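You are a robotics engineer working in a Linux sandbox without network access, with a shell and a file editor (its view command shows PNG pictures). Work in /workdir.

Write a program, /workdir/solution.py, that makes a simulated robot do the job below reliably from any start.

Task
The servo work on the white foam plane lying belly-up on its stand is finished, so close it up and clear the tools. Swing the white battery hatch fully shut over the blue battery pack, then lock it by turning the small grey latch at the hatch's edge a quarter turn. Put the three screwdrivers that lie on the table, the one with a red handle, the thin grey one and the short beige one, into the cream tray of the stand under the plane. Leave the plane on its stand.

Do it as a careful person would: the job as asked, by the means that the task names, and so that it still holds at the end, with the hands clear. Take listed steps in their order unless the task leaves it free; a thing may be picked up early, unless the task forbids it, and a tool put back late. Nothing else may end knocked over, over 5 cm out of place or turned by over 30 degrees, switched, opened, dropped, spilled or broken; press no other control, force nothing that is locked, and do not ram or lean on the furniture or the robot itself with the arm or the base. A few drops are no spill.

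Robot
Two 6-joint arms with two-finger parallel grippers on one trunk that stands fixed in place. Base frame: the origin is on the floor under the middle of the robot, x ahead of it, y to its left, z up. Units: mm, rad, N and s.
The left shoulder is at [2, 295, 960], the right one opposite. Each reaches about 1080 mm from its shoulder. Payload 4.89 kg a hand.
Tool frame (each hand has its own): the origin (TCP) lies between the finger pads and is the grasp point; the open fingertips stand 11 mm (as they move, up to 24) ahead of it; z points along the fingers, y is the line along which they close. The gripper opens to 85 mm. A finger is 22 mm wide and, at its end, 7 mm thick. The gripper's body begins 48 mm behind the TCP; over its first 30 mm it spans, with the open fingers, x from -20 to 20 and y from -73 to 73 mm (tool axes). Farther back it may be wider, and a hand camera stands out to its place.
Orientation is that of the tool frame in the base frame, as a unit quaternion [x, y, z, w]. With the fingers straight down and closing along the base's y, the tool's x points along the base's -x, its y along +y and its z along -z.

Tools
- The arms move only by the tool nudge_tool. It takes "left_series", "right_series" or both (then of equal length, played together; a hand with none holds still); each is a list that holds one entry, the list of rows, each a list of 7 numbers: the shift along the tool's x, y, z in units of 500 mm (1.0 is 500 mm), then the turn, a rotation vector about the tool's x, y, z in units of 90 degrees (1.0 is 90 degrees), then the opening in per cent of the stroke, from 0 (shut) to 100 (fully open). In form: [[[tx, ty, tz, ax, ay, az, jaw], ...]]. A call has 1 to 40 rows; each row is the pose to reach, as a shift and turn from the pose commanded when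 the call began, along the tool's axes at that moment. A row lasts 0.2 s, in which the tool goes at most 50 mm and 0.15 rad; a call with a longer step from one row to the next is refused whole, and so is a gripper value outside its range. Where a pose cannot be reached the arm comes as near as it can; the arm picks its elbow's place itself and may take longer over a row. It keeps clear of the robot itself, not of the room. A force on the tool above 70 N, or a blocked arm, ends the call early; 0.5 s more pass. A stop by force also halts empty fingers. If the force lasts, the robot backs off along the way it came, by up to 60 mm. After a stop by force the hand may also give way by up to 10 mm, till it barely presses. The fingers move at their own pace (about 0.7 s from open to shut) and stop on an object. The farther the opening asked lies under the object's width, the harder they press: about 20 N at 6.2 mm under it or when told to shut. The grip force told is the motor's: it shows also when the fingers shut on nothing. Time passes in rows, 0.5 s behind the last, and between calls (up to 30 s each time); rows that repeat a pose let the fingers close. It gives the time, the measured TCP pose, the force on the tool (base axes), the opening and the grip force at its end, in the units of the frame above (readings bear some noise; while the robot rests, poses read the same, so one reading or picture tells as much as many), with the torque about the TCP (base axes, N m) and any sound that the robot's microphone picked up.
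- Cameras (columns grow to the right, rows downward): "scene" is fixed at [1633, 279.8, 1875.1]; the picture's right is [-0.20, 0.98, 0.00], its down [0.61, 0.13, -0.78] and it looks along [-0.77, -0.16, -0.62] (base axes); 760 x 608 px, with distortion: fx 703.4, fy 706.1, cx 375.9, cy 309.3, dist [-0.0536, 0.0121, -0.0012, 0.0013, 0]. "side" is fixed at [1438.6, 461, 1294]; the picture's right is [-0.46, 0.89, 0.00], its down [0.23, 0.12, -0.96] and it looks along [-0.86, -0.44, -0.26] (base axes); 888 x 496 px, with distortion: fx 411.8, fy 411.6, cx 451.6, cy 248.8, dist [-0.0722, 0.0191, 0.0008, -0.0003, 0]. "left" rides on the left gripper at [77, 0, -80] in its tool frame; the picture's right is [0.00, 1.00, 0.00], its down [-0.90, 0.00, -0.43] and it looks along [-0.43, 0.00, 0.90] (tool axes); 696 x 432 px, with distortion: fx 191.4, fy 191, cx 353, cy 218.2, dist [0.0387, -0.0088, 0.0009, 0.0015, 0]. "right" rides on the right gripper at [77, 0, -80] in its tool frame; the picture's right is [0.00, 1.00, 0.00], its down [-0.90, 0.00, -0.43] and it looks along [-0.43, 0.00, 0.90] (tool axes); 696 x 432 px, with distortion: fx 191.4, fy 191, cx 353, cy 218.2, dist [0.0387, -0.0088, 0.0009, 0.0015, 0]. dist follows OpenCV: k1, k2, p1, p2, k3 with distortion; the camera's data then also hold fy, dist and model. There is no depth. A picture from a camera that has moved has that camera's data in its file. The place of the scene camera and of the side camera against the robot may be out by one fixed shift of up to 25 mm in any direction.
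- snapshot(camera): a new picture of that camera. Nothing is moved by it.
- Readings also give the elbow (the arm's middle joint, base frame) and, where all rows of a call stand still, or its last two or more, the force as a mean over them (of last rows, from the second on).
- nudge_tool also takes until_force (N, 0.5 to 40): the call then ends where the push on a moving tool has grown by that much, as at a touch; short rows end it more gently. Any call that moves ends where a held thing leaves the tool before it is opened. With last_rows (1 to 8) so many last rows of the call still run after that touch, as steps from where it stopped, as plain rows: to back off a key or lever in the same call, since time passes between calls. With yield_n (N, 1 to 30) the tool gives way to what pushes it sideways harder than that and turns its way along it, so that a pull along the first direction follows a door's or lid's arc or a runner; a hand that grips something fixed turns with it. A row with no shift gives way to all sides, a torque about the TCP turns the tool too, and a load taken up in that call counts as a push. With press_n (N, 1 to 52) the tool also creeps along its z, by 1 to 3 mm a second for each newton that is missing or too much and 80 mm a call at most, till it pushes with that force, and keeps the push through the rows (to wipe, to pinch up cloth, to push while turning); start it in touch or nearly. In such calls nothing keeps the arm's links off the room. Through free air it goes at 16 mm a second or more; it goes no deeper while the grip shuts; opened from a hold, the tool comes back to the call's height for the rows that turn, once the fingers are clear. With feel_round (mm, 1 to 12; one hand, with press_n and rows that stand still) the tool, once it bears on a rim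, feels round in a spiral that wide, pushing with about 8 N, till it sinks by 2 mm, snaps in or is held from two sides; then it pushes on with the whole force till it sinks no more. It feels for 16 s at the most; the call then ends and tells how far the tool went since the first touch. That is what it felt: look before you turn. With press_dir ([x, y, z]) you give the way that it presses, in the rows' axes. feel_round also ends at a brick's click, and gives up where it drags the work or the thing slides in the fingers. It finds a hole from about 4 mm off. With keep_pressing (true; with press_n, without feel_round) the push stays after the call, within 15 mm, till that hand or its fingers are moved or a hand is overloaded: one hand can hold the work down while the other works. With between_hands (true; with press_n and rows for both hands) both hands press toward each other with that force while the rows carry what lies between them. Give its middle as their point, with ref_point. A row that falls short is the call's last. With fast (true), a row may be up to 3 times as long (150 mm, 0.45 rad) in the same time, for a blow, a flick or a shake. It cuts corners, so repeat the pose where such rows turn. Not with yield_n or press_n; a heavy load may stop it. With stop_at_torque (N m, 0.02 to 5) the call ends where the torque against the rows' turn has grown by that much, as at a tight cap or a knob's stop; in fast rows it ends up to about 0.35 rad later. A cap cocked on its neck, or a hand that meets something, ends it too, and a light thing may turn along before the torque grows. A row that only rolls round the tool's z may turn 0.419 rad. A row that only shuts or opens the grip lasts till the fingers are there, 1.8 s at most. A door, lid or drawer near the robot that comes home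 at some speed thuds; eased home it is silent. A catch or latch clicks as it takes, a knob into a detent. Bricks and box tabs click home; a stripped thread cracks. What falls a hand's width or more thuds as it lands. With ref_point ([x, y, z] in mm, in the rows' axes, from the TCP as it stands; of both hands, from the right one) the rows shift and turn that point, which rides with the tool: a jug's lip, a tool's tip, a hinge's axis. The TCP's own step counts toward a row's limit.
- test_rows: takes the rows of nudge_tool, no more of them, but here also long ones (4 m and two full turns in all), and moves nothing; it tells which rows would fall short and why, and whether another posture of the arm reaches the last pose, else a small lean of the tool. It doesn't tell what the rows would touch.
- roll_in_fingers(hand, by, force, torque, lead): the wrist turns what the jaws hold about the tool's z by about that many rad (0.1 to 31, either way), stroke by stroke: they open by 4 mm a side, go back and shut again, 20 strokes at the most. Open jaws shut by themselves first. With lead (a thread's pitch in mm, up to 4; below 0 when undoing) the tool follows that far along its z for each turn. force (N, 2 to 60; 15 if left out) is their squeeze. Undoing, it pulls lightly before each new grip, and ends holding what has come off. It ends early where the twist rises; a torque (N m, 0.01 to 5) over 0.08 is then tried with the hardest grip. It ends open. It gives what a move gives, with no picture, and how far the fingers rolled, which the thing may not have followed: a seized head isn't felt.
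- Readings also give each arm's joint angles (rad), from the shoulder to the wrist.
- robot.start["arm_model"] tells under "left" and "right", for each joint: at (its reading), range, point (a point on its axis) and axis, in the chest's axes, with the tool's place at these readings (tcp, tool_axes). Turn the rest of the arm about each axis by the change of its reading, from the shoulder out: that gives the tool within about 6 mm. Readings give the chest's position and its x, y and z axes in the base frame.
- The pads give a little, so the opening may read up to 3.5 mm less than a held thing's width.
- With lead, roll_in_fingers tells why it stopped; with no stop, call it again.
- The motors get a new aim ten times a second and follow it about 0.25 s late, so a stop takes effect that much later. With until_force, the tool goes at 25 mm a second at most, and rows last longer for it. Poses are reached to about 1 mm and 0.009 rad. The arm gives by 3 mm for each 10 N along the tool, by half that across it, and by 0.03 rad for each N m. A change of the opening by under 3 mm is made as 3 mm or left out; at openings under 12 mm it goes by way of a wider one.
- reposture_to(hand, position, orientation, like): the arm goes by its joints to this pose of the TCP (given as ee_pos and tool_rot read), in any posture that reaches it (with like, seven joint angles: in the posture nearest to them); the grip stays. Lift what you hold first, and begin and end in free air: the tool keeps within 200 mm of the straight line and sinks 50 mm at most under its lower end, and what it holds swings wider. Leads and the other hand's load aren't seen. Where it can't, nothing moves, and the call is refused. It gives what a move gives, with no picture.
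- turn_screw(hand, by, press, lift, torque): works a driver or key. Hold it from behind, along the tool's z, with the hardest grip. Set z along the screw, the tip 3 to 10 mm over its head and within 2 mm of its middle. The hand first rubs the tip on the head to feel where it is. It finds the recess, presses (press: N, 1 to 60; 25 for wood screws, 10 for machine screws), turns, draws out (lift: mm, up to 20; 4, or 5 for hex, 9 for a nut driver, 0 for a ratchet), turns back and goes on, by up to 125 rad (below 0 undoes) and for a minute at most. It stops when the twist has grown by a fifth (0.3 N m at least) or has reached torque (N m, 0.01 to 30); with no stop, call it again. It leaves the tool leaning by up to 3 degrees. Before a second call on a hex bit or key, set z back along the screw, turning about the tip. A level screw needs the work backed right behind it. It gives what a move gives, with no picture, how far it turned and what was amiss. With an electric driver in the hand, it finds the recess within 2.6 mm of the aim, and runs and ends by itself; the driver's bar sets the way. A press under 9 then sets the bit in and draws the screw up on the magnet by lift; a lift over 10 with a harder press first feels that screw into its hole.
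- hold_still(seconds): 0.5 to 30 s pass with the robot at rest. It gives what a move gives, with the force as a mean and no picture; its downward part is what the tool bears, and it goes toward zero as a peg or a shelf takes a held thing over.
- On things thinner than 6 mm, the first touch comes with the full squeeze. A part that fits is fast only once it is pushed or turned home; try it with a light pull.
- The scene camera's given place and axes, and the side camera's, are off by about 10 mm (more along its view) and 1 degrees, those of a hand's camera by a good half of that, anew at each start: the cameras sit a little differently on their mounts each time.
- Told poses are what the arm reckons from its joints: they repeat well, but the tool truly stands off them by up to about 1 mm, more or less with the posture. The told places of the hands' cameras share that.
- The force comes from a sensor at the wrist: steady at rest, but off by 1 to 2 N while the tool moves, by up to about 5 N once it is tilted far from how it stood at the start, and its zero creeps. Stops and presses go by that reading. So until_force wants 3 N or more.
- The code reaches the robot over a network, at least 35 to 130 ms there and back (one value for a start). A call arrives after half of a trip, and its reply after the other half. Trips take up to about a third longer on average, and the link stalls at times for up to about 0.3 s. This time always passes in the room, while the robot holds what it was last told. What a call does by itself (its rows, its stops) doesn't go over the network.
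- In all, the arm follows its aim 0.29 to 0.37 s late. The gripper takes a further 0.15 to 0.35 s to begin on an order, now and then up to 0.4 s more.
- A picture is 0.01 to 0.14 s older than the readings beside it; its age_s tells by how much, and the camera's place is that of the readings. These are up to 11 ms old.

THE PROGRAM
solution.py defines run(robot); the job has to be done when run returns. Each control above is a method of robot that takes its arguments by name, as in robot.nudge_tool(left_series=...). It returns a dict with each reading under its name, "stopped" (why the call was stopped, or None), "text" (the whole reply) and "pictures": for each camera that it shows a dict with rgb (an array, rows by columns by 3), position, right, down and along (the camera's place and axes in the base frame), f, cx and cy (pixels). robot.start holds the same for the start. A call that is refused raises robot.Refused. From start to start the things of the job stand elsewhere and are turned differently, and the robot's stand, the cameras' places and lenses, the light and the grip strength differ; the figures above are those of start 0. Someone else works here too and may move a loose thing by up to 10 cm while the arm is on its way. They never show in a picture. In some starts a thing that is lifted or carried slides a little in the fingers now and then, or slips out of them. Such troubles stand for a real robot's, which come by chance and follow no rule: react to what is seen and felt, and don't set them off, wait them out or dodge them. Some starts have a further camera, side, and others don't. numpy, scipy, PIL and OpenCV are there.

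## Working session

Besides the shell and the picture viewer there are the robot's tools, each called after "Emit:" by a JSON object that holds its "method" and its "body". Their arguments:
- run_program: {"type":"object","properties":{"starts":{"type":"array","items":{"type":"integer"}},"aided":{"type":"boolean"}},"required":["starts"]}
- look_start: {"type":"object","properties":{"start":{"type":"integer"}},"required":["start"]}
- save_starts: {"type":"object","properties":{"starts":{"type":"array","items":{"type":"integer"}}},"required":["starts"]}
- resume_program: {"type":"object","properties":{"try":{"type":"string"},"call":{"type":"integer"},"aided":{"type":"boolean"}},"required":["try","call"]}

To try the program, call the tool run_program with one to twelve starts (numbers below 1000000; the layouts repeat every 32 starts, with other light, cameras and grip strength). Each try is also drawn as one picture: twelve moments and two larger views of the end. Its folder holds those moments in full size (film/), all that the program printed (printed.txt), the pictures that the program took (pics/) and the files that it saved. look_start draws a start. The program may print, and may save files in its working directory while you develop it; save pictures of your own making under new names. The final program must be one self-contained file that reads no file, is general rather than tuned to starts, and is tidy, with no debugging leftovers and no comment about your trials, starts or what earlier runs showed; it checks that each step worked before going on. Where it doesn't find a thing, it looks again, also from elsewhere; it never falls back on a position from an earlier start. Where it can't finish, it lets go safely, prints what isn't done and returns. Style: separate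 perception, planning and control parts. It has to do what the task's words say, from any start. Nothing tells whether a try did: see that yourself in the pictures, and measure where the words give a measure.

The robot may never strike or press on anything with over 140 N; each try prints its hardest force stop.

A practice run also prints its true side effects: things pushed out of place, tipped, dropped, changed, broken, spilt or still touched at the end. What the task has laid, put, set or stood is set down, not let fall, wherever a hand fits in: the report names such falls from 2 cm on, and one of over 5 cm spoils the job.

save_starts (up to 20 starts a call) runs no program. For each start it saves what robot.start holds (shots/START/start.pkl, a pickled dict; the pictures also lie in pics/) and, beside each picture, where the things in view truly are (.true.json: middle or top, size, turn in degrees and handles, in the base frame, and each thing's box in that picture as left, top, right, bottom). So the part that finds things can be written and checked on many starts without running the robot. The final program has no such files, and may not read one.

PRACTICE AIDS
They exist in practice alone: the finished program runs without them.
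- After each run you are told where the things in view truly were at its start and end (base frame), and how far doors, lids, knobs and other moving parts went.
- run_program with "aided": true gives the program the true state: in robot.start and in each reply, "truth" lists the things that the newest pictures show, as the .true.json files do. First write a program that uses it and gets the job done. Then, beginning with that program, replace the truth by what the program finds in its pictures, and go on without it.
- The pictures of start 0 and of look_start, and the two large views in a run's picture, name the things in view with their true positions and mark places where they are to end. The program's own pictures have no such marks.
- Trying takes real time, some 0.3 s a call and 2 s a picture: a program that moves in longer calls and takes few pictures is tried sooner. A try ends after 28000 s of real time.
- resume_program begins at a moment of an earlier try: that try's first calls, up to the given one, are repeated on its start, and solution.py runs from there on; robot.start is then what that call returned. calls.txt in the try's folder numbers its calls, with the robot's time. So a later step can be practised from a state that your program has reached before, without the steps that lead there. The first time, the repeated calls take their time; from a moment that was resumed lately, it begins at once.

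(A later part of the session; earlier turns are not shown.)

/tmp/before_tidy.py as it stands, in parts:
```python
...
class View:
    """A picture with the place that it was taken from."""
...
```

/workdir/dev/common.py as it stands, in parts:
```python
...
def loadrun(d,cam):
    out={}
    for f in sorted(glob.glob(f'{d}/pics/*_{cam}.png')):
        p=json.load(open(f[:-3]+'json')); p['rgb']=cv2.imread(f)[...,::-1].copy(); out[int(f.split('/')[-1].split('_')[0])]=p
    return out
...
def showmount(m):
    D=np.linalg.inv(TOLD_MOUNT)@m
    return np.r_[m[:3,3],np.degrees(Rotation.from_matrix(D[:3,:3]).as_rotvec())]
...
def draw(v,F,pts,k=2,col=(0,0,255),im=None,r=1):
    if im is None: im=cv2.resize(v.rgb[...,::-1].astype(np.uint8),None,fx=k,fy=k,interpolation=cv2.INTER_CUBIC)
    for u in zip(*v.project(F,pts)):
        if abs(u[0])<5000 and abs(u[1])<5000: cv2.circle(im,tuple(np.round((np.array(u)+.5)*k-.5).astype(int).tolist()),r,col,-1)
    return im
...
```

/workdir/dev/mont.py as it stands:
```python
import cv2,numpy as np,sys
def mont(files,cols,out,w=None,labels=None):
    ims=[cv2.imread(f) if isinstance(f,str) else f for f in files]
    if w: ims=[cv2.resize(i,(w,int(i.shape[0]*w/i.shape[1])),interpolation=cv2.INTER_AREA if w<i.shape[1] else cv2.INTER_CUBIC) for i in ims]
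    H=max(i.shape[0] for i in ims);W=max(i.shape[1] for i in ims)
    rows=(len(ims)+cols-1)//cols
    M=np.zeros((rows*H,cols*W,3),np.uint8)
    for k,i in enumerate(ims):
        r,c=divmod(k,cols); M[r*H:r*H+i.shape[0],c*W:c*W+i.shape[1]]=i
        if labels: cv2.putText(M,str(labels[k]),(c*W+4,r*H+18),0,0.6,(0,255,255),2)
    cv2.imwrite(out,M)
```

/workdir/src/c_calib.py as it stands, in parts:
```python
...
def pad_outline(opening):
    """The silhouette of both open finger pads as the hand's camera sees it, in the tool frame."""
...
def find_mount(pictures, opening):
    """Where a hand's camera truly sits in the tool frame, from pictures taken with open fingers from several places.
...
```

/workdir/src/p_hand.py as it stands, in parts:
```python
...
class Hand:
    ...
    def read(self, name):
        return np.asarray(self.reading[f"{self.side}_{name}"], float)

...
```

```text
truly, at the start (base frame, mm): battery hatch middle [721.0, -140.0, 1166.0], turned to 80.0 degrees (shut 0.0, open 165.0); hatch latch middle [650.0, -86.0, 1131.0], turned to 90.0 degrees (shut 0.0, open 90.0); flat screwdriver middle [780.0, 337.0, 770.0], turned 97.0 degrees; parts tray middle [741.0, -72.0, 797.0], turned 168.0 degrees; fine screwdriver middle [716.0, 232.0, 768.0], turned 135.0 degrees; pocket screwdriver middle [640.0, 166.0, 766.0], turned 135.0 degrees; elevator link adjuster middle [246.0, -55.0, 1092.0], turned to 360.0 degrees (shut 0.0, open 1080.0); elevator middle [209.0, -11.0, 1068.0], turned to 3.0 degrees (shut 0.0, open 30.0); rudder link adjuster middle [255.0, 10.0, 1033.0], turned to -360.0 degrees (shut 0.0, open 1080.0); right main wheel middle [646.0, 38.0, 1200.0], turned to -0.2 degrees (shut 0.0, open 360.0); rudder middle [181.0, -3.0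, 976.0], turned to -3.0 degrees (shut 0.0, open 35.0)
truly, at the end (base frame, mm): battery hatch middle [726.0, -100.0, 1121.0], turned to -0.0 degrees (shut 0.0, open 165.0); hatch latch middle [652.0, -90.0, 1131.0], turned to 0.5 degrees (shut 0.0, open 90.0); flat screwdriver middle [678.0, 0.0, 798.0], turned -102.0 degrees; parts tray middle [740.0, -70.0, 797.0], turned 168.0 degrees; fine screwdriver middle [727.0, -6.0, 797.0], turned -101.0 degrees; pocket screwdriver middle [710.0, 25.0, 795.0], turned -102.0 degrees; left main wheel middle [603.0, -210.0, 1193.0], turned to -0.1 degrees (shut 0.0, open 360.0); right main wheel middle [646.0, 38.0, 1200.0], turned to -0.0 degrees (shut 0.0, open 360.0); elevator trim slider middle [942.0, 111.0, 815.0], slid to 0.0 (shut -9.0, open 9.0); foam trainer plane middle [589.0, -76.0, 1037.0], turned 170.0 degrees; elevator stick middle [960.0, 80.0, 831.0], turned to -0.0 degrees (shut 0.0, open 25.0); servo tester knob middle [890.0, 390.0, 785.0], turned to -120.0 degrees (shut -120.0, open 120.0); servo horn middle [849.0, 424.0, 788.0], turned to -45.0 degrees (shut 0.0, open 60.0); transmitter power switch middle [984.0, 124.0, 814.0], slid to 11.0 (shut 0.0, open 11.0); battery strap middle [691.0, -115.0, 1085.0], its own corners [[696.0, -130.0, 1064.0], [680.0, -127.0, 1065.0], [688.0, -88.0, 1090.0], [704.0, -91.0, 1089.0]], 79% lying open; servo tester middle [884.0, 396.0, 773.0], turned 135.0 degrees
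truly, parts that move: battery hatch turns from 0 (shut) to 165 (open) degrees: 80 at the start, -0 to 80 on the way, -0 at the end; hatch latch turns from 0 (shut) to 90 (open) degrees: 90 at the start, 0.5 to 90 on the way, 0.5 at the end; elevator link adjuster turns from 0 (shut) to 1080 (open) degrees: 360 at the start, 360 to 360 on the way, 360 at the end; elevator turns from 0 (shut) to 30 (open) degrees: 3 at the start, 3 to 3.4 on the way, 3.4 at the end; rudder link adjuster turns from 0 (shut) to 1080 (open) degrees: -360 at the start, -360 to -360 on the way, -360 at the end; right main wheel turns from 0 (shut) to 360 (open) degrees: -0.2 at the start, -0.2 to -0 on the way, -0 at the end; rudder turns from 0 (shut) to 35 (open) degrees: -3 at the start, -3 to -3 on the way, -3 at the end; left main wheel turns from 0 (shut) to 360 (open) degrees: -0.2 at the start, -0.2 to -0.1 on the way, -0.1 at the end
The hatch is shut and locked, and the three screwdrivers lie in the tray.

start 236: the program ran to its end; ended at 252 s after 108 calls; force stops 0; side effects: none; picture: runs/017_start236/film.png
truly, at the start (base frame, mm): battery hatch middle [721.0, -140.0, 1166.0], turned to 80.0 degrees (shut 0.0, open 165.0); hatch latch middle [650.0, -86.0, 1131.0], turned to 90.0 degrees (shut 0.0, open 90.0); flat screwdriver middle [923.0, 283.0, 770.0], turned -130.0 degrees; parts tray middle [741.0, -72.0, 797.0], turned 168.0 degrees; fine screwdriver middle [716.0, 232.0, 768.0], turned 135.0 degrees; pocket screwdriver middle [640.0, 166.0, 766.0], turned 135.0 degrees; left main wheel middle [603.0, -210.0, 1194.0], turned to -0.2 degrees (shut 0.0, open 360.0); elevator link adjuster middle [246.0, -55.0, 1092.0], turned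 to 360.0 degrees (shut 0.0, open 1080.0); right main wheel middle [646.0, 38.0, 1200.0], turned to -0.2 degrees (shut 0.0, open 360.0); elevator middle [209.0, -11.0, 1068.0], turned to 3.0 degrees (shut 0.0, open 30.0); rudder link adjuster middle [255.0, 10.0, 1033.0], turned to -360.0 degrees (shut 0.0, open 1080.0); rudder middle [181.0, -3.0, 976.0], turned to -3.0 degrees (shut 0.0, open 35.0); foam trainer plane middle [589.0, -76.0, 1037.0], turned 170.0 degrees; battery strap middle [692.0, -115.0, 1086.0], its own corners [[696.0, -130.0, 1064.0], [680.0, -127.0, 1065.0], [688.0, -88.0, 1090.0], [704.0, -91.0, 1089.0]], 79% lying open
truly, at the end (base frame, mm): battery hatch middle [726.0, -100.0, 1121.0], turned to -0.0 degrees (shut 0.0, open 165.0); hatch latch middle [652.0, -90.0, 1131.0], turned to 0.6 degrees (shut 0.0, open 90.0); flat screwdriver middle [679.0, 0.0, 798.0], turned -101.0 degrees; parts tray middle [740.0, -70.0, 797.0], turned 169.0 degrees; fine screwdriver middle [728.0, -7.0, 797.0], turned -100.0 degrees; pocket screwdriver middle [711.0, 20.0, 795.0], turned -101.0 degrees; left main wheel middle [602.0, -210.0, 1193.0], turned to -0.1 degrees (shut 0.0, open 360.0); right main wheel middle [646.0, 38.0, 1200.0], turned to -0.0 degrees (shut 0.0, open 360.0); elevator trim slider middle [942.0, 111.0, 815.0], slid to 0.0 (shut -9.0, open 9.0); foam trainer plane middle [588.0, -76.0, 1037.0], turned 170.0 degrees; elevator stick middle [960.0, 80.0, 831.0], turned to -0.0 degrees (shut 0.0, open 25.0); servo tester knob middle [890.0, 390.0, 785.0], turned to -120.0 degrees (shut -120.0, open 120.0); servo horn middle [849.0, 424.0, 788.0], turned to -45.0 degrees (shut 0.0, open 60.0); transmitter power switch middle [984.0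, 124.0, 814.0], slid to 11.0 (shut 0.0, open 11.0); servo tester middle [884.0, 396.0, 773.0], turned 135.0 degrees; aileron gimbal middle [960.0, 80.0, 802.0], turned to 0.0 degrees (shut 0.0, open 25.0)
truly, parts that move: battery hatch turns from 0 (shut) to 165 (open) degrees: 80 at the start, -0 to 80 on the way, -0 at the end; hatch latch turns from 0 (shut) to 90 (open) degrees: 90 at the start, 0.6 to 90 on the way, 0.6 at the end; left main wheel turns from 0 (shut) to 360 (open) degrees: -0.2 at the start, -0.2 to -0.1 on the way, -0.1 at the end; elevator link adjuster turns from 0 (shut) to 1080 (open) degrees: 360 at the start, 360 to 360 on the way, 360 at the end; right main wheel turns from 0 (shut) to 360 (open) degrees: -0.2 at the start, -0.2 to -0 on the way, -0 at the end; elevator turns from 0 (shut) to 30 (open) degrees: 3 at the start, 3 to 3.4 on the way, 3.4 at the end; rudder link adjuster turns from 0 (shut) to 1080 (open) degrees: -360 at the start, -360 to -360 on the way, -360 at the end; rudder turns from 0 (shut) to 35 (open) degrees: -3 at the start, -3 to -3 on the way, -3 at the end
The hatch is shut and locked, and the three screwdrivers lie in the tray.

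start 271: the program ran to its end; ended at 8 s after 6 calls; force stops 0; side effects: none; picture: runs/017_start271/film.png
truly, at the start (base frame, mm): battery hatch middle [721.0, -140.0, 1166.0], turned to 80.0 degrees (shut 0.0, open 165.0); hatch latch middle [650.0, -86.0, 1131.0], turned to 90.0 degrees (shut 0.0, open 90.0); flat screwdriver middle [779.0, 285.0, 770.0], turned -34.0 degrees; parts tray middle [741.0, -72.0, 797.0], turned 168.0 degrees; fine screwdriver middle [716.0, 232.0, 768.0], turned 135.0 degrees; pocket screwdriver middle [640.0, 166.0, 766.0], turned 135.0 degrees; elevator link adjuster middle [246.0, -55.0, 1092.0], turned to 360.0 degrees (shut 0.0, open 1080.0); right main wheel middle [646.0, 38.0, 1200.0], turned to -0.2 degrees (shut 0.0, open 360.0); elevator middle [209.0, -11.0, 1068.0], turned to 3.0 degrees (shut 0.0, open 30.0); rudder link adjuster middle [255.0, 10.0, 1033.0], turned to -360.0 degrees (shut 0.0, open 1080.0); rudder middle [181.0, -3.0, 976.0], turned to -3.0 degrees (shut 0.0, open 35.0); left main wheel middle [603.0, -210.0, 1194.0], turned to -0.2 degrees (shut 0.0, open 360.0); foam trainer plane middle [589.0, -76.0, 1037.0], turned 170.0 degrees
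truly, at the end (base frame, mm): battery hatch middle [721.0, -140.0, 1166.0], turned to 80.0 degrees (shut 0.0, open 165.0); hatch latch middle [650.0, -86.0, 1131.0], turned to 90.0 degrees (shut 0.0, open 90.0); flat screwdriver middle [779.0, 285.0, 770.0], turned -34.0 degrees; parts tray middle [741.0, -72.0, 797.0], turned 168.0 degrees; fine screwdriver middle [716.0, 232.0, 768.0], turned 135.0 degrees; pocket screwdriver middle [640.0, 166.0, 766.0], turned 135.0 degrees; left main wheel middle [603.0, -210.0, 1194.0], turned to -0.2 degrees (shut 0.0, open 360.0); right main wheel middle [646.0, 38.0, 1200.0], turned to -0.2 degrees (shut 0.0, open 360.0); battery strap middle [692.0, -115.0, 1086.0], its own corners [[696.0, -130.0, 1064.0], [680.0, -127.0, 1065.0], [688.0, -88.0, 1090.0], [704.0, -91.0, 1089.0]], 79% lying open; hook-and-loop tab middle [698.0, -79.0, 1087.0], turned 170.0 degrees; battery pack middle [694.0, -108.0, 1074.0], turned 170.0 degrees; foam trainer plane middle [589.0, -76.0, 1037.0], turned 170.0 degrees; elevator link adjuster middle [246.0, -55.0, 1092.0], turned to 360.0 degrees (shut 0.0, open 1080.0); elevator middle [209.0, -11.0, 1068.0], turned to 3.0 degrees (shut 0.0, open 30.0); rudder link adjuster middle [255.0, 10.0, 1033.0], turned to -360.0 degrees (shut 0.0, open 1080.0); battery lead middle [768.0, -120.0, 1089.0]
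truly, parts that move: battery hatch turns from 0 (shut) to 165 (open) degrees: 80 at the start, 80 to 80 on the way, 80 at the end; hatch latch turns from 0 (shut) to 90 (open) degrees: 90 at the start, 90 to 90 on the way, 90 at the end; elevator link adjuster turns from 0 (shut) to 1080 (open) degrees: 360 at the start, 360 to 360 on the way, 360 at the end; right main wheel turns from 0 (shut) to 360 (open) degrees: -0.2 at the start, -0.2 to -0.2 on the way, -0.2 at the end; elevator turns from 0 (shut) to 30 (open) degrees: 3 at the start, 3 to 3 on the way, 3 at the end; rudder link adjuster turns from 0 (shut) to 1080 (open) degrees: -360 at the start, -360 to -360 on the way, -360 at the end; rudder turns from 0 (shut) to 35 (open) degrees: -3 at the start, -3 to -3 on the way, -3 at the end; left main wheel turns from 0 (shut) to 360 (open) degrees: -0.2 at the start, -0.2 to -0.2 on the way, -0.2 at the end
Not done: shutting and locking the hatch: the right camera does not show the fingers
Not done: putting the screwdrivers into the tray: the stand was not found

start 306: the program ran to its end; ended at 255 s after 108 calls; force stops 0; side effects: none; picture: runs/017_start306/film.png
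truly, at the start (base frame, mm): battery hatch middle [721.0, -140.0, 1166.0], turned to 80.0 degrees (shut 0.0, open 165.0); hatch latch middle [650.0, -86.0, 1131.0], turned to 90.0 degrees (shut 0.0, open 90.0); flat screwdriver middle [766.0, 304.0, 770.0], turned 125.0 degrees; parts tray middle [741.0, -72.0, 797.0], turned 168.0 degrees; fine screwdriver middle [716.0, 232.0, 768.0], turned 135.0 degrees; pocket screwdriver middle [640.0, 166.0, 766.0], turned 135.0 degrees; elevator link adjuster middle [246.0, -55.0, 1092.0], turned to 360.0 degrees (shut 0.0, open 1080.0); left main wheel middle [603.0, -210.0, 1194.0], turned to -0.2 degrees (shut 0.0, open 360.0); elevator middle [209.0, -11.0, 1068.0], turned to 3.0 degrees (shut 0.0, open 30.0); right main wheel middle [646.0, 38.0, 1200.0], turned to -0.2 degrees (shut 0.0, open 360.0); rudder link adjuster middle [255.0, 10.0, 1033.0], turned to -360.0 degrees (shut 0.0, open 1080.0); foam trainer plane middle [589.0, -76.0, 1037.0], turned 170.0 degrees; battery strap middle [692.0, -115.0, 1086.0], its own corners [[696.0, -130.0, 1064.0], [680.0, -127.0, 1065.0], [688.0, -88.0, 1090.0], [704.0, -91.0, 1089.0]], 79% lying open; rudder middle [181.0, -3.0, 976.0], turned to -3.0 degrees (shut 0.0, open 35.0); battery pack middle [694.0, -108.0, 1074.0], turned 170.0 degrees
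truly, at the end (base frame, mm): battery hatch middle [727.0, -101.0, 1121.0], turned to -0.0 degrees (shut 0.0, open 165.0); hatch latch middle [653.0, -90.0, 1131.0], turned to 0.5 degrees (shut 0.0, open 90.0); flat screwdriver middle [672.0, 2.0, 798.0], turned -102.0 degrees; parts tray middle [737.0, -70.0, 797.0], turned 169.0 degrees; fine screwdriver middle [725.0, -6.0, 797.0], turned -102.0 degrees; pocket screwdriver middle [715.0, 18.0, 795.0], turned -102.0 degrees; left main wheel middle [603.0, -211.0, 1192.0], turned to -0.1 degrees (shut 0.0, open 360.0); right main wheel middle [647.0, 37.0, 1200.0], turned to -0.0 degrees (shut 0.0, open 360.0); elevator trim slider middle [942.0, 111.0, 815.0], slid to 0.0 (shut -9.0, open 9.0); foam trainer plane middle [590.0, -76.0, 1037.0], turned 170.0 degrees; elevator stick middle [960.0, 80.0, 831.0], turned to -0.0 degrees (shut 0.0, open 25.0); servo tester knob middle [890.0, 390.0, 785.0], turned to -120.0 degrees (shut -120.0, open 120.0); servo horn middle [849.0, 424.0, 788.0], turned to -45.0 degrees (shut 0.0, open 60.0); transmitter power switch middle [984.0, 124.0, 814.0], slid to 11.0 (shut 0.0, open 11.0); servo tester middle [884.0, 396.0, 773.0], turned 135.0 degrees; aileron gimbal middle [960.0, 80.0, 802.0], turned to 0.0 degrees (shut 0.0, open 25.0)
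truly, parts that move: battery hatch turns from 0 (shut) to 165 (open) degrees: 80 at the start, -0 to 80 on the way, -0 at the end; hatch latch turns from 0 (shut) to 90 (open) degrees: 90 at the start, 0.5 to 90 on the way, 0.5 at the end; elevator link adjuster turns from 0 (shut) to 1080 (open) degrees: 360 at the start, 360 to 360 on the way, 360 at the end; left main wheel turns from 0 (shut) to 360 (open) degrees: -0.2 at the start, -0.2 to -0.1 on the way, -0.1 at the end; elevator turns from 0 (shut) to 30 (open) degrees: 3 at the start, 3 to 3.4 on the way, 3.4 at the end; right main wheel turns from 0 (shut) to 360 (open) degrees: -0.2 at the start, -0.2 to -0 on the way, -0 at the end; rudder link adjuster turns from 0 (shut) to 1080 (open) degrees: -360 at the start, -360 to -360 on the way, -360 at the end; rudder turns from 0 (shut) to 35 (open) degrees: -3 at the start, -3 to -3 on the way, -3 at the end
The hatch is shut and locked, and the three screwdrivers lie in the tray.

start 341: the program ran to its end; ended at 243 s after 108 calls; force stops 0; side effects: none; picture: runs/017_start341/film.png
truly, at the start (base frame, mm): battery hatch middle [721.0, -140.0, 1166.0], turned to 80.0 degrees (shut 0.0, open 165.0); hatch latch middle [650.0, -86.0, 1131.0], turned to 90.0 degrees (shut 0.0, open 90.0); flat screwdriver middle [737.0, 335.0, 770.0], turned -34.0 degrees; parts tray middle [741.0, -72.0, 797.0], turned 168.0 degrees; fine screwdriver middle [716.0, 232.0, 768.0], turned 135.0 degrees; pocket screwdriver middle [640.0, 166.0, 766.0], turned 135.0 degrees; elevator link adjuster middle [246.0, -55.0, 1092.0], turned to 360.0 degrees (shut 0.0, open 1080.0); left main wheel middle [603.0, -210.0, 1194.0], turned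 to -0.2 degrees (shut 0.0, open 360.0); elevator middle [209.0, -11.0, 1068.0], turned to 3.0 degrees (shut 0.0, open 30.0); rudder link adjuster middle [255.0, 10.0, 1033.0], turned to -360.0 degrees (shut 0.0, open 1080.0); right main wheel middle [646.0, 38.0, 1200.0], turned to -0.2 degrees (shut 0.0, open 360.0); foam trainer plane middle [589.0, -76.0, 1037.0], turned 170.0 degrees; battery strap middle [692.0, -115.0, 1086.0], its own corners [[696.0, -130.0, 1064.0], [680.0, -127.0, 1065.0], [688.0, -88.0, 1090.0], [704.0, -91.0, 1089.0]], 79% lying open; rudder middle [181.0, -3.0, 976.0], turned to -3.0 degrees (shut 0.0, open 35.0); battery pack middle [694.0, -108.0, 1074.0], turned 170.0 degrees
truly, at the end (base frame, mm): battery hatch middle [726.0, -100.0, 1121.0], turned to -0.0 degrees (shut 0.0, open 165.0); hatch latch middle [652.0, -90.0, 1131.0], turned to 0.2 degrees (shut 0.0, open 90.0); flat screwdriver middle [676.0, -1.0, 798.0], turned -101.0 degrees; parts tray middle [740.0, -71.0, 797.0], turned 169.0 degrees; fine screwdriver middle [729.0, -8.0, 797.0], turned -102.0 degrees; pocket screwdriver middle [707.0, 17.0, 795.0], turned -99.0 degrees; left main wheel middle [602.0, -210.0, 1193.0], turned to -0.1 degrees (shut 0.0, open 360.0); right main wheel middle [646.0, 38.0, 1200.0], turned to -0.0 degrees (shut 0.0, open 360.0); elevator trim slider middle [942.0, 111.0, 815.0], slid to 0.0 (shut -9.0, open 9.0); foam trainer plane middle [589.0, -76.0, 1037.0], turned 170.0 degrees; elevator stick middle [960.0, 80.0, 831.0], turned to -0.0 degrees (shut 0.0, open 25.0); servo tester knob middle [890.0, 390.0, 785.0], turned to -120.0 degrees (shut -120.0, open 120.0); servo horn middle [849.0, 424.0, 788.0], turned to -45.0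 degrees (shut 0.0, open 60.0); transmitter power switch middle [984.0, 124.0, 814.0], slid to 11.0 (shut 0.0, open 11.0); servo tester middle [884.0, 396.0, 773.0], turned 135.0 degrees; aileron gimbal middle [960.0, 80.0, 802.0], turned to 0.0 degrees (shut 0.0, open 25.0)
truly, parts that move: battery hatch turns from 0 (shut) to 165 (open) degrees: 80 at the start, -0 to 80 on the way, -0 at the end; hatch latch turns from 0 (shut) to 90 (open) degrees: 90 at the start, 0.2 to 90 on the way, 0.2 at the end; elevator link adjuster turns from 0 (shut) to 1080 (open) degrees: 360 at the start, 360 to 360 on the way, 360 at the end; left main wheel turns from 0 (shut) to 360 (open) degrees: -0.2 at the start, -0.2 to -0.1 on the way, -0.1 at the end; elevator turns from 0 (shut) to 30 (open) degrees: 3 at the start, 3 to 3.4 on the way, 3.4 at the end; rudder link adjuster turns from 0 (shut) to 1080 (open) degrees: -360 at the start, -360 to -360 on the way, -360 at the end; right main wheel turns from 0 (shut) to 360 (open) degrees: -0.2 at the start, -0.2 to -0 on the way, -0 at the end; rudder turns from 0 (shut) to 35 (open) degrees: -3 at the start, -3 to -3 on the way, -3 at the end
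The hatch is shut and locked, and the three screwdrivers lie in the tray.

start 376: the program ran to its end; ended at 299 s after 126 calls; force stops 0; side effects: none; picture: runs/017_start376/film.png
truly, at the start (base frame, mm): battery hatch middle [721.0, -140.0, 1166.0], turned to 80.0 degrees (shut 0.0, open 165.0); hatch latch middle [650.0, -86.0, 1131.0], turned to 90.0 degrees (shut 0.0, open 90.0); flat screwdriver middle [842.0, 321.0, 770.0], turned -49.0 degrees; parts tray middle [741.0, -72.0, 797.0], turned 168.0 degrees; fine screwdriver middle [716.0, 232.0, 768.0], turned 135.0 degrees; pocket screwdriver middle [640.0, 166.0, 766.0], turned 135.0 degrees; right main wheel middle [646.0, 38.0, 1200.0], turned to -0.2 degrees (shut 0.0, open 360.0); elevator link adjuster middle [246.0, -55.0, 1092.0], turned to 360.0 degrees (shut 0.0, open 1080.0); elevator middle [209.0, -11.0, 1068.0], turned to 3.0 degrees (shut 0.0, open 30.0); rudder link adjuster middle [255.0, 10.0, 1033.0], turned to -360.0 degrees (shut 0.0, open 1080.0)
truly, at the end (base frame, mm): battery hatch middle [726.0, -100.0, 1121.0], turned to -0.0 degrees (shut 0.0, open 165.0); hatch latch middle [652.0, -89.0, 1131.0], turned to 0.4 degrees (shut 0.0, open 90.0); flat screwdriver middle [675.0, 1.0, 798.0], turned -102.0 degrees; parts tray middle [737.0, -70.0, 797.0], turned 169.0 degrees; fine screwdriver middle [724.0, -6.0, 797.0], turned -102.0 degrees; pocket screwdriver middle [710.0, 18.0, 795.0], turned 71.0 degrees; left main wheel middle [602.0, -210.0, 1194.0], turned to -0.1 degrees (shut 0.0, open 360.0); right main wheel middle [645.0, 38.0, 1200.0], turned to -0.0 degrees (shut 0.0, open 360.0); elevator trim slider middle [942.0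, 111.0, 815.0], slid to 0.0 (shut -9.0, open 9.0); foam trainer plane middle [588.0, -76.0, 1037.0], turned 170.0 degrees; elevator stick middle [960.0, 80.0, 831.0], turned to -0.0 degrees (shut 0.0, open 25.0); servo tester knob middle [890.0, 390.0, 785.0], turned to -120.0 degrees (shut -120.0, open 120.0); servo horn middle [849.0, 424.0, 788.0], turned to -45.0 degrees (shut 0.0, open 60.0); transmitter power switch middle [984.0, 124.0, 814.0], slid to 11.0 (shut 0.0, open 11.0); servo tester middle [884.0, 396.0, 773.0], turned 135.0 degrees; aileron gimbal middle [960.0, 80.0, 802.0], turned to 0.0 degrees (shut 0.0, open 25.0)
truly, parts that move: battery hatch turns from 0 (shut) to 165 (open) degrees: 80 at the start, -0 to 80 on the way, -0 at the end; hatch latch turns from 0 (shut) to 90 (open) degrees: 90 at the start, 0.4 to 90 on the way, 0.4 at the end; right main wheel turns from 0 (shut) to 360 (open) degrees: -0.2 at the start, -0.2 to -0 on the way, -0 at the end; elevator link adjuster turns from 0 (shut) to 1080 (open) degrees: 360 at the start, 360 to 360 on the way, 360 at the end; elevator turns from 0 (shut) to 30 (open) degrees: 3 at the start, 3 to 3.4 on the way, 3.4 at the end; rudder link adjuster turns from 0 (shut) to 1080 (open) degrees: -360 at the start, -360 to -360 on the way, -360 at the end; left main wheel turns from 0 (shut) to 360 (open) degrees: -0.2 at the start, -0.2 to -0.1 on the way, -0.1 at the end; nose wheel turns from 0 (shut) to 360 (open) degrees: -0.2 at the start, -0.2 to -0.1 on the way, -0.1 at the end
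The hatch is shut and locked, and the three screwdrivers lie in the tray.

start 411: the program ran to its end; ended at 254 s after 107 calls; force stops 0; side effects: none; picture: runs/017_start411/film.png
truly, at the start (base frame, mm): battery hatch middle [721.0, -140.0, 1166.0], turned to 80.0 degrees (shut 0.0, open 165.0); hatch latch middle [650.0, -86.0, 1131.0], turned to 90.0 degrees (shut 0.0, open 90.0); flat screwdriver middle [768.0, 349.0, 770.0], turned 79.0 degrees; parts tray middle [741.0, -72.0, 797.0], turned 168.0 degrees; fine screwdriver middle [716.0, 232.0, 768.0], turned 135.0 degrees; pocket screwdriver middle [640.0, 166.0, 766.0], turned 135.0 degrees; elevator link adjuster middle [246.0, -55.0, 1092.0], turned to 360.0 degrees (shut 0.0, open 1080.0); left main wheel middle [603.0, -210.0, 1194.0], turned to -0.2 degrees (shut 0.0, open 360.0); elevator middle [209.0, -11.0, 1068.0], turned to 3.0 degrees (shut 0.0, open 30.0); right main wheel middle [646.0, 38.0, 1200.0], turned to -0.2 degrees (shut 0.0, open 360.0); rudder link adjuster middle [255.0, 10.0, 1033.0], turned to -360.0 degrees (shut 0.0, open 1080.0); foam trainer plane middle [589.0, -76.0, 1037.0], turned 170.0 degrees; battery strap middle [692.0, -115.0, 1086.0], its own corners [[696.0, -130.0, 1064.0], [680.0, -127.0, 1065.0], [688.0, -88.0, 1090.0], [704.0, -91.0, 1089.0]], 79% lying open; rudder middle [181.0, -3.0, 976.0], turned to -3.0 degrees (shut 0.0, open 35.0); battery pack middle [694.0, -108.0, 1074.0], turned 170.0 degrees
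truly, at the end (base frame, mm): battery hatch middle [726.0, -100.0, 1121.0], turned to -0.0 degrees (shut 0.0, open 165.0); hatch latch middle [653.0, -90.0, 1131.0], turned to 0.7 degrees (shut 0.0, open 90.0); flat screwdriver middle [677.0, -2.0, 798.0], turned -101.0 degrees; parts tray middle [739.0, -71.0, 797.0], turned 169.0 degrees; fine screwdriver middle [726.0, -7.0, 797.0], turned -101.0 degrees; pocket screwdriver middle [709.0, 16.0, 795.0], turned -103.0 degrees; left main wheel middle [603.0, -211.0, 1193.0], turned to -0.1 degrees (shut 0.0, open 360.0); right main wheel middle [646.0, 38.0, 1200.0], turned to -0.1 degrees (shut 0.0, open 360.0); elevator trim slider middle [942.0, 111.0, 815.0], slid to 0.0 (shut -9.0, open 9.0); foam trainer plane middle [589.0, -76.0, 1037.0], turned 170.0 degrees; elevator stick middle [960.0, 80.0, 831.0], turned to -0.0 degrees (shut 0.0, open 25.0); servo tester knob middle [890.0, 390.0, 785.0], turned to -120.0 degrees (shut -120.0, open 120.0); servo horn middle [849.0, 424.0, 788.0], turned to -45.0 degrees (shut 0.0, open 60.0); transmitter power switch middle [984.0, 124.0, 814.0], slid to 11.0 (shut 0.0, open 11.0); servo tester middle [884.0, 396.0, 773.0], turned 135.0 degrees; aileron gimbal middle [960.0, 80.0, 802.0], turned to 0.0 degrees (shut 0.0, open 25.0)
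truly, parts that move: battery hatch turns from 0 (shut) to 165 (open) degrees: 80 at the start, -0 to 80 on the way, -0 at the end; hatch latch turns from 0 (shut) to 90 (open) degrees: 90 at the start, 0.7 to 90 on the way, 0.7 at the end; elevator link adjuster turns from 0 (shut) to 1080 (open) degrees: 360 at the start, 360 to 360 on the way, 360 at the end; left main wheel turns from 0 (shut) to 360 (open) degrees: -0.2 at the start, -0.2 to -0.1 on the way, -0.1 at the end; elevator turns from 0 (shut) to 30 (open) degrees: 3 at the start, 3 to 3.4 on the way, 3.4 at the end; right main wheel turns from 0 (shut) to 360 (open) degrees: -0.2 at the start, -0.2 to -0.1 on the way, -0.1 at the end; rudder link adjuster turns from 0 (shut) to 1080 (open) degrees: -360 at the start, -360 to -360 on the way, -360 at the end; rudder turns from 0 (shut) to 35 (open) degrees: -3 at the start, -3 to -3 on the way, -3 at the end
The hatch is shut and locked, and the three screwdrivers lie in the tray.

start 446: the program ran to its end; ended at 236 s after 107 calls; force stops 0; side effects: none; picture: runs/017_start446/film.png
truly, at the start (base frame, mm): battery hatch middle [686.0, -105.0, 1166.0], turned to 80.0 degrees (shut 0.0, open 165.0); hatch latch middle [615.0, -51.0, 1131.0], turned to 90.0 degrees (shut 0.0, open 90.0); flat screwdriver middle [814.0, 339.0, 770.0], turned -13.0 degrees; parts tray middle [705.0, -36.0, 797.0], turned 168.0 degrees; fine screwdriver middle [681.0, 267.0, 768.0], turned 135.0 degrees; pocket screwdriver middle [605.0, 202.0, 766.0], turned 135.0 degrees; left main wheel middle [567.0, -175.0, 1194.0], turned to -0.2 degrees (shut 0.0, open 360.0); right main wheel middle [611.0, 73.0, 1200.0], turned to -0.2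 degrees (shut 0.0, open 360.0); elevator link adjuster middle [211.0, -20.0, 1092.0], turned to 360.0 degrees (shut 0.0, open 1080.0); elevator middle [173.0, 25.0, 1068.0], turned to 3.0 degrees (shut 0.0, open 30.0); foam trainer plane middle [554.0, -41.0, 1037.0], turned 170.0 degrees; battery strap middle [656.0, -80.0, 1086.0], its own corners [[661.0, -94.0, 1064.0], [645.0, -92.0, 1065.0], [653.0, -53.0, 1090.0], [669.0, -56.0, 1089.0]], 79% lying open; hook-and-loop tab middle [663.0, -44.0, 1087.0], turned 170.0 degrees; battery pack middle [659.0, -72.0, 1074.0], turned 170.0 degrees; rudder middle [146.0, 33.0, 976.0], turned to -3.0 degrees (shut 0.0, open 35.0)
truly, at the end (base frame, mm): battery hatch middle [691.0, -65.0, 1121.0], turned to -0.0 degrees (shut 0.0, open 165.0); hatch latch middle [617.0, -55.0, 1131.0], turned to 0.2 degrees (shut 0.0, open 90.0); flat screwdriver middle [643.0, 35.0, 798.0], turned -102.0 degrees; parts tray middle [705.0, -35.0, 797.0], turned 169.0 degrees; fine screwdriver middle [694.0, 28.0, 797.0], turned -101.0 degrees; pocket screwdriver middle [678.0, 61.0, 795.0], turned -101.0 degrees; left main wheel middle [567.0, -175.0, 1193.0], turned to -0.1 degrees (shut 0.0, open 360.0); right main wheel middle [611.0, 73.0, 1200.0], turned to -0.1 degrees (shut 0.0, open 360.0); elevator trim slider middle [907.0, 146.0, 815.0], slid to 0.0 (shut -9.0, open 9.0); foam trainer plane middle [554.0, -41.0, 1037.0], turned 170.0 degrees; elevator stick middle [925.0, 115.0, 831.0], turned to -0.0 degrees (shut 0.0, open 25.0); servo tester knob middle [855.0, 425.0, 785.0], turned to -120.0 degrees (shut -120.0, open 120.0); servo horn middle [813.0, 459.0, 788.0], turned to -45.0 degrees (shut 0.0, open 60.0); transmitter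 power switch middle [949.0, 159.0, 814.0], slid to 11.0 (shut 0.0, open 11.0); servo tester middle [849.0, 431.0, 773.0], turned 135.0 degrees; aileron gimbal middle [925.0, 115.0, 802.0], turned to 0.0 degrees (shut 0.0, open 25.0)
truly, parts that move: battery hatch turns from 0 (shut) to 165 (open) degrees: 80 at the start, -0 to 80 on the way, -0 at the end; hatch latch turns from 0 (shut) to 90 (open) degrees: 90 at the start, 0.2 to 90 on the way, 0.2 at the end; left main wheel turns from 0 (shut) to 360 (open) degrees: -0.2 at the start, -0.2 to -0.1 on the way, -0.1 at the end; right main wheel turns from 0 (shut) to 360 (open) degrees: -0.2 at the start, -0.2 to -0.1 on the way, -0.1 at the end; elevator link adjuster turns from 0 (shut) to 1080 (open) degrees: 360 at the start, 360 to 360 on the way, 360 at the end; elevator turns from 0 (shut) to 30 (open) degrees: 3 at the start, 3 to 3.4 on the way, 3.4 at the end; rudder turns from 0 (shut) to 35 (open) degrees: -3 at the start, -3 to -3 on the way, -3 at the end; nose wheel turns from 0 (shut) to 360 (open) degrees: -0.2 at the start, -0.2 to -0.1 on the way, -0.1 at the end
The hatch is shut and locked, and the three screwdrivers lie in the tray.

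start 481: the program ran to its end; ended at 240 s after 108 calls; force stops 0; side effects: none; picture: runs/017_start481/film.png
truly, at the start (base frame, mm): battery hatch middle [721.0, -140.0, 1166.0], turned to 80.0 degrees (shut 0.0, open 165.0); hatch latch middle [650.0, -86.0, 1131.0], turned to 90.0 degrees (shut 0.0, open 90.0); flat screwdriver middle [776.0, 322.0, 770.0], turned -54.0 degrees; parts tray middle [741.0, -72.0, 797.0], turned 168.0 degrees; fine screwdriver middle [716.0, 232.0, 768.0], turned 135.0 degrees; pocket screwdriver middle [640.0, 166.0, 766.0], turned 135.0 degrees; right main wheel middle [646.0, 38.0, 1200.0], turned to -0.2 degrees (shut 0.0, open 360.0); elevator link adjuster middle [246.0, -55.0, 1092.0], turned to 360.0 degrees (shut 0.0, open 1080.0); elevator middle [209.0, -11.0, 1068.0], turned to 3.0 degrees (shut 0.0, open 30.0); rudder link adjuster middle [255.0, 10.0, 1033.0], turned to -360.0 degrees (shut 0.0, open 1080.0); rudder middle [181.0, -3.0, 976.0], turned to -3.0 degrees (shut 0.0, open 35.0)
truly, at the end (base frame, mm): battery hatch middle [727.0, -100.0, 1121.0], turned to -0.0 degrees (shut 0.0, open 165.0); hatch latch middle [653.0, -90.0, 1131.0], turned to 0.5 degrees (shut 0.0, open 90.0); flat screwdriver middle [674.0, 0.0, 798.0], turned -102.0 degrees; parts tray middle [738.0, -70.0, 797.0], turned 169.0 degrees; fine screwdriver middle [721.0, -9.0, 797.0], turned -102.0 degrees; pocket screwdriver middle [710.0, 23.0, 795.0], turned -101.0 degrees; left main wheel middle [603.0, -210.0, 1193.0], turned to -0.1 degrees (shut 0.0, open 360.0); right main wheel middle [646.0, 38.0, 1200.0], turned to -0.1 degrees (shut 0.0, open 360.0); elevator trim slider middle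 [942.0, 111.0, 815.0], slid to 0.0 (shut -9.0, open 9.0); foam trainer plane middle [589.0, -76.0, 1037.0], turned 170.0 degrees; elevator stick middle [960.0, 80.0, 831.0], turned to -0.0 degrees (shut 0.0, open 25.0); servo tester knob middle [890.0, 390.0, 785.0], turned to -120.0 degrees (shut -120.0, open 120.0); servo horn middle [849.0, 424.0, 788.0], turned to -45.0 degrees (shut 0.0, open 60.0); transmitter power switch middle [984.0, 124.0, 814.0], slid to 11.0 (shut 0.0, open 11.0); servo tester middle [884.0, 396.0, 773.0], turned 135.0 degrees; aileron gimbal middle [960.0, 80.0, 802.0], turned to 0.0 degrees (shut 0.0, open 25.0)
truly, parts that move: battery hatch turns from 0 (shut) to 165 (open) degrees: 80 at the start, -0 to 80 on the way, -0 at the end; hatch latch turns from 0 (shut) to 90 (open) degrees: 90 at the start, 0.5 to 90 on the way, 0.5 at the end; right main wheel turns from 0 (shut) to 360 (open) degrees: -0.2 at the start, -0.2 to -0.1 on the way, -0.1 at the end; elevator link adjuster turns from 0 (shut) to 1080 (open) degrees: 360 at the start, 360 to 360 on the way, 360 at the end; elevator turns from 0 (shut) to 30 (open) degrees: 3 at the start, 3 to 3.4 on the way, 3.4 at the end; rudder link adjuster turns from 0 (shut) to 1080 (open) degrees: -360 at the start, -360 to -360 on the way, -360 at the end; rudder turns from 0 (shut) to 35 (open) degrees: -3 at the start, -3 to -3 on the way, -3 at the end; left main wheel turns from 0 (shut) to 360 (open) degrees: -0.2 at the start, -0.2 to -0.1 on the way, -0.1 at the end
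The hatch is shut and locked, and the three screwdrivers lie in the tray.
```

```bash
cd /workdir; cat > dev/t.py <<'EOF'
exec(open('/workdir/dev/common.py').read())
d='runs/017_start271'
P=loadrun(d,'right'); ks=sorted(P); print(ks)
pics=[P[k] for k in ks[1:]]
m,fit=find_mount(pics,85.); print(showmount(m),fit)
ims=[p['rgb'][...,::-1] for p in pics]
mean=np.mean(ims,axis=0).astype(np.uint8)
v=View(dict(pics[0],rgb=mean[...,::-1])); v.pose=np.eye(4)
im=draw(v,np.linalg.inv(m),pad_outline(85.).points,k=1)
cv2.imwrite('out/o.png',np.vstack([np.hstack(ims[:2]),np.hstack([ims[2],im])]))
EOF
python3 dev/t.py; cat runs/017_start96/calls.txt | cut -c1-150 | sed -n 50,95p
```

```text
[0, 2, 5, 7]
[ 73.31   9.69 -83.56   0.74  -1.6    4.91] 0.16974103450775146
50 102.2 s nudge_tool
51 103.8 s nudge_tool
52 104.9 s nudge_tool
53 109.7 s nudge_tool
54 110.9 s nudge_tool
55 113.3 s nudge_tool
56 115.6 s nudge_tool
57 117.2 s nudge_tool
58 119.8 s nudge_tool
59 119.8 s snapshot
60 122.1 s nudge_tool
61 122.1 s snapshot
62 124.4 s nudge_tool
63 124.4 s snapshot
64 127.8 s nudge_tool
65 127.9 s snapshot
66 135.2 s nudge_tool
67 135.3 s snapshot
68 138.7 s nudge_tool
69 140.2 s nudge_tool
70 141.4 s nudge_tool
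71 146.3 s nudge_tool
72 147.5 s nudge_tool
73 149.7 s nudge_tool
74 151.8 s nudge_tool
75 155.4 s nudge_tool
76 158.0 s nudge_tool
77 159.1 s nudge_tool
78 164.5 s nudge_tool
79 166.2 s nudge_tool
80 168.0 s nudge_tool
81 170.0 s nudge_tool
82 171.8 s nudge_tool
83 171.8 s snapshot
84 173.5 s nudge_tool
85 173.5 s snapshot
86 184.0 s nudge_tool
87 184.1 s snapshot
88 187.3 s nudge_tool
89 188.8 s nudge_tool
90 190.0 s nudge_tool
91 195.0 s nudge_tool
92 196.1 s nudge_tool
93 198.3 s nudge_tool
94 200.5 s nudge_tool
95 207.9 s nudge_tool
```

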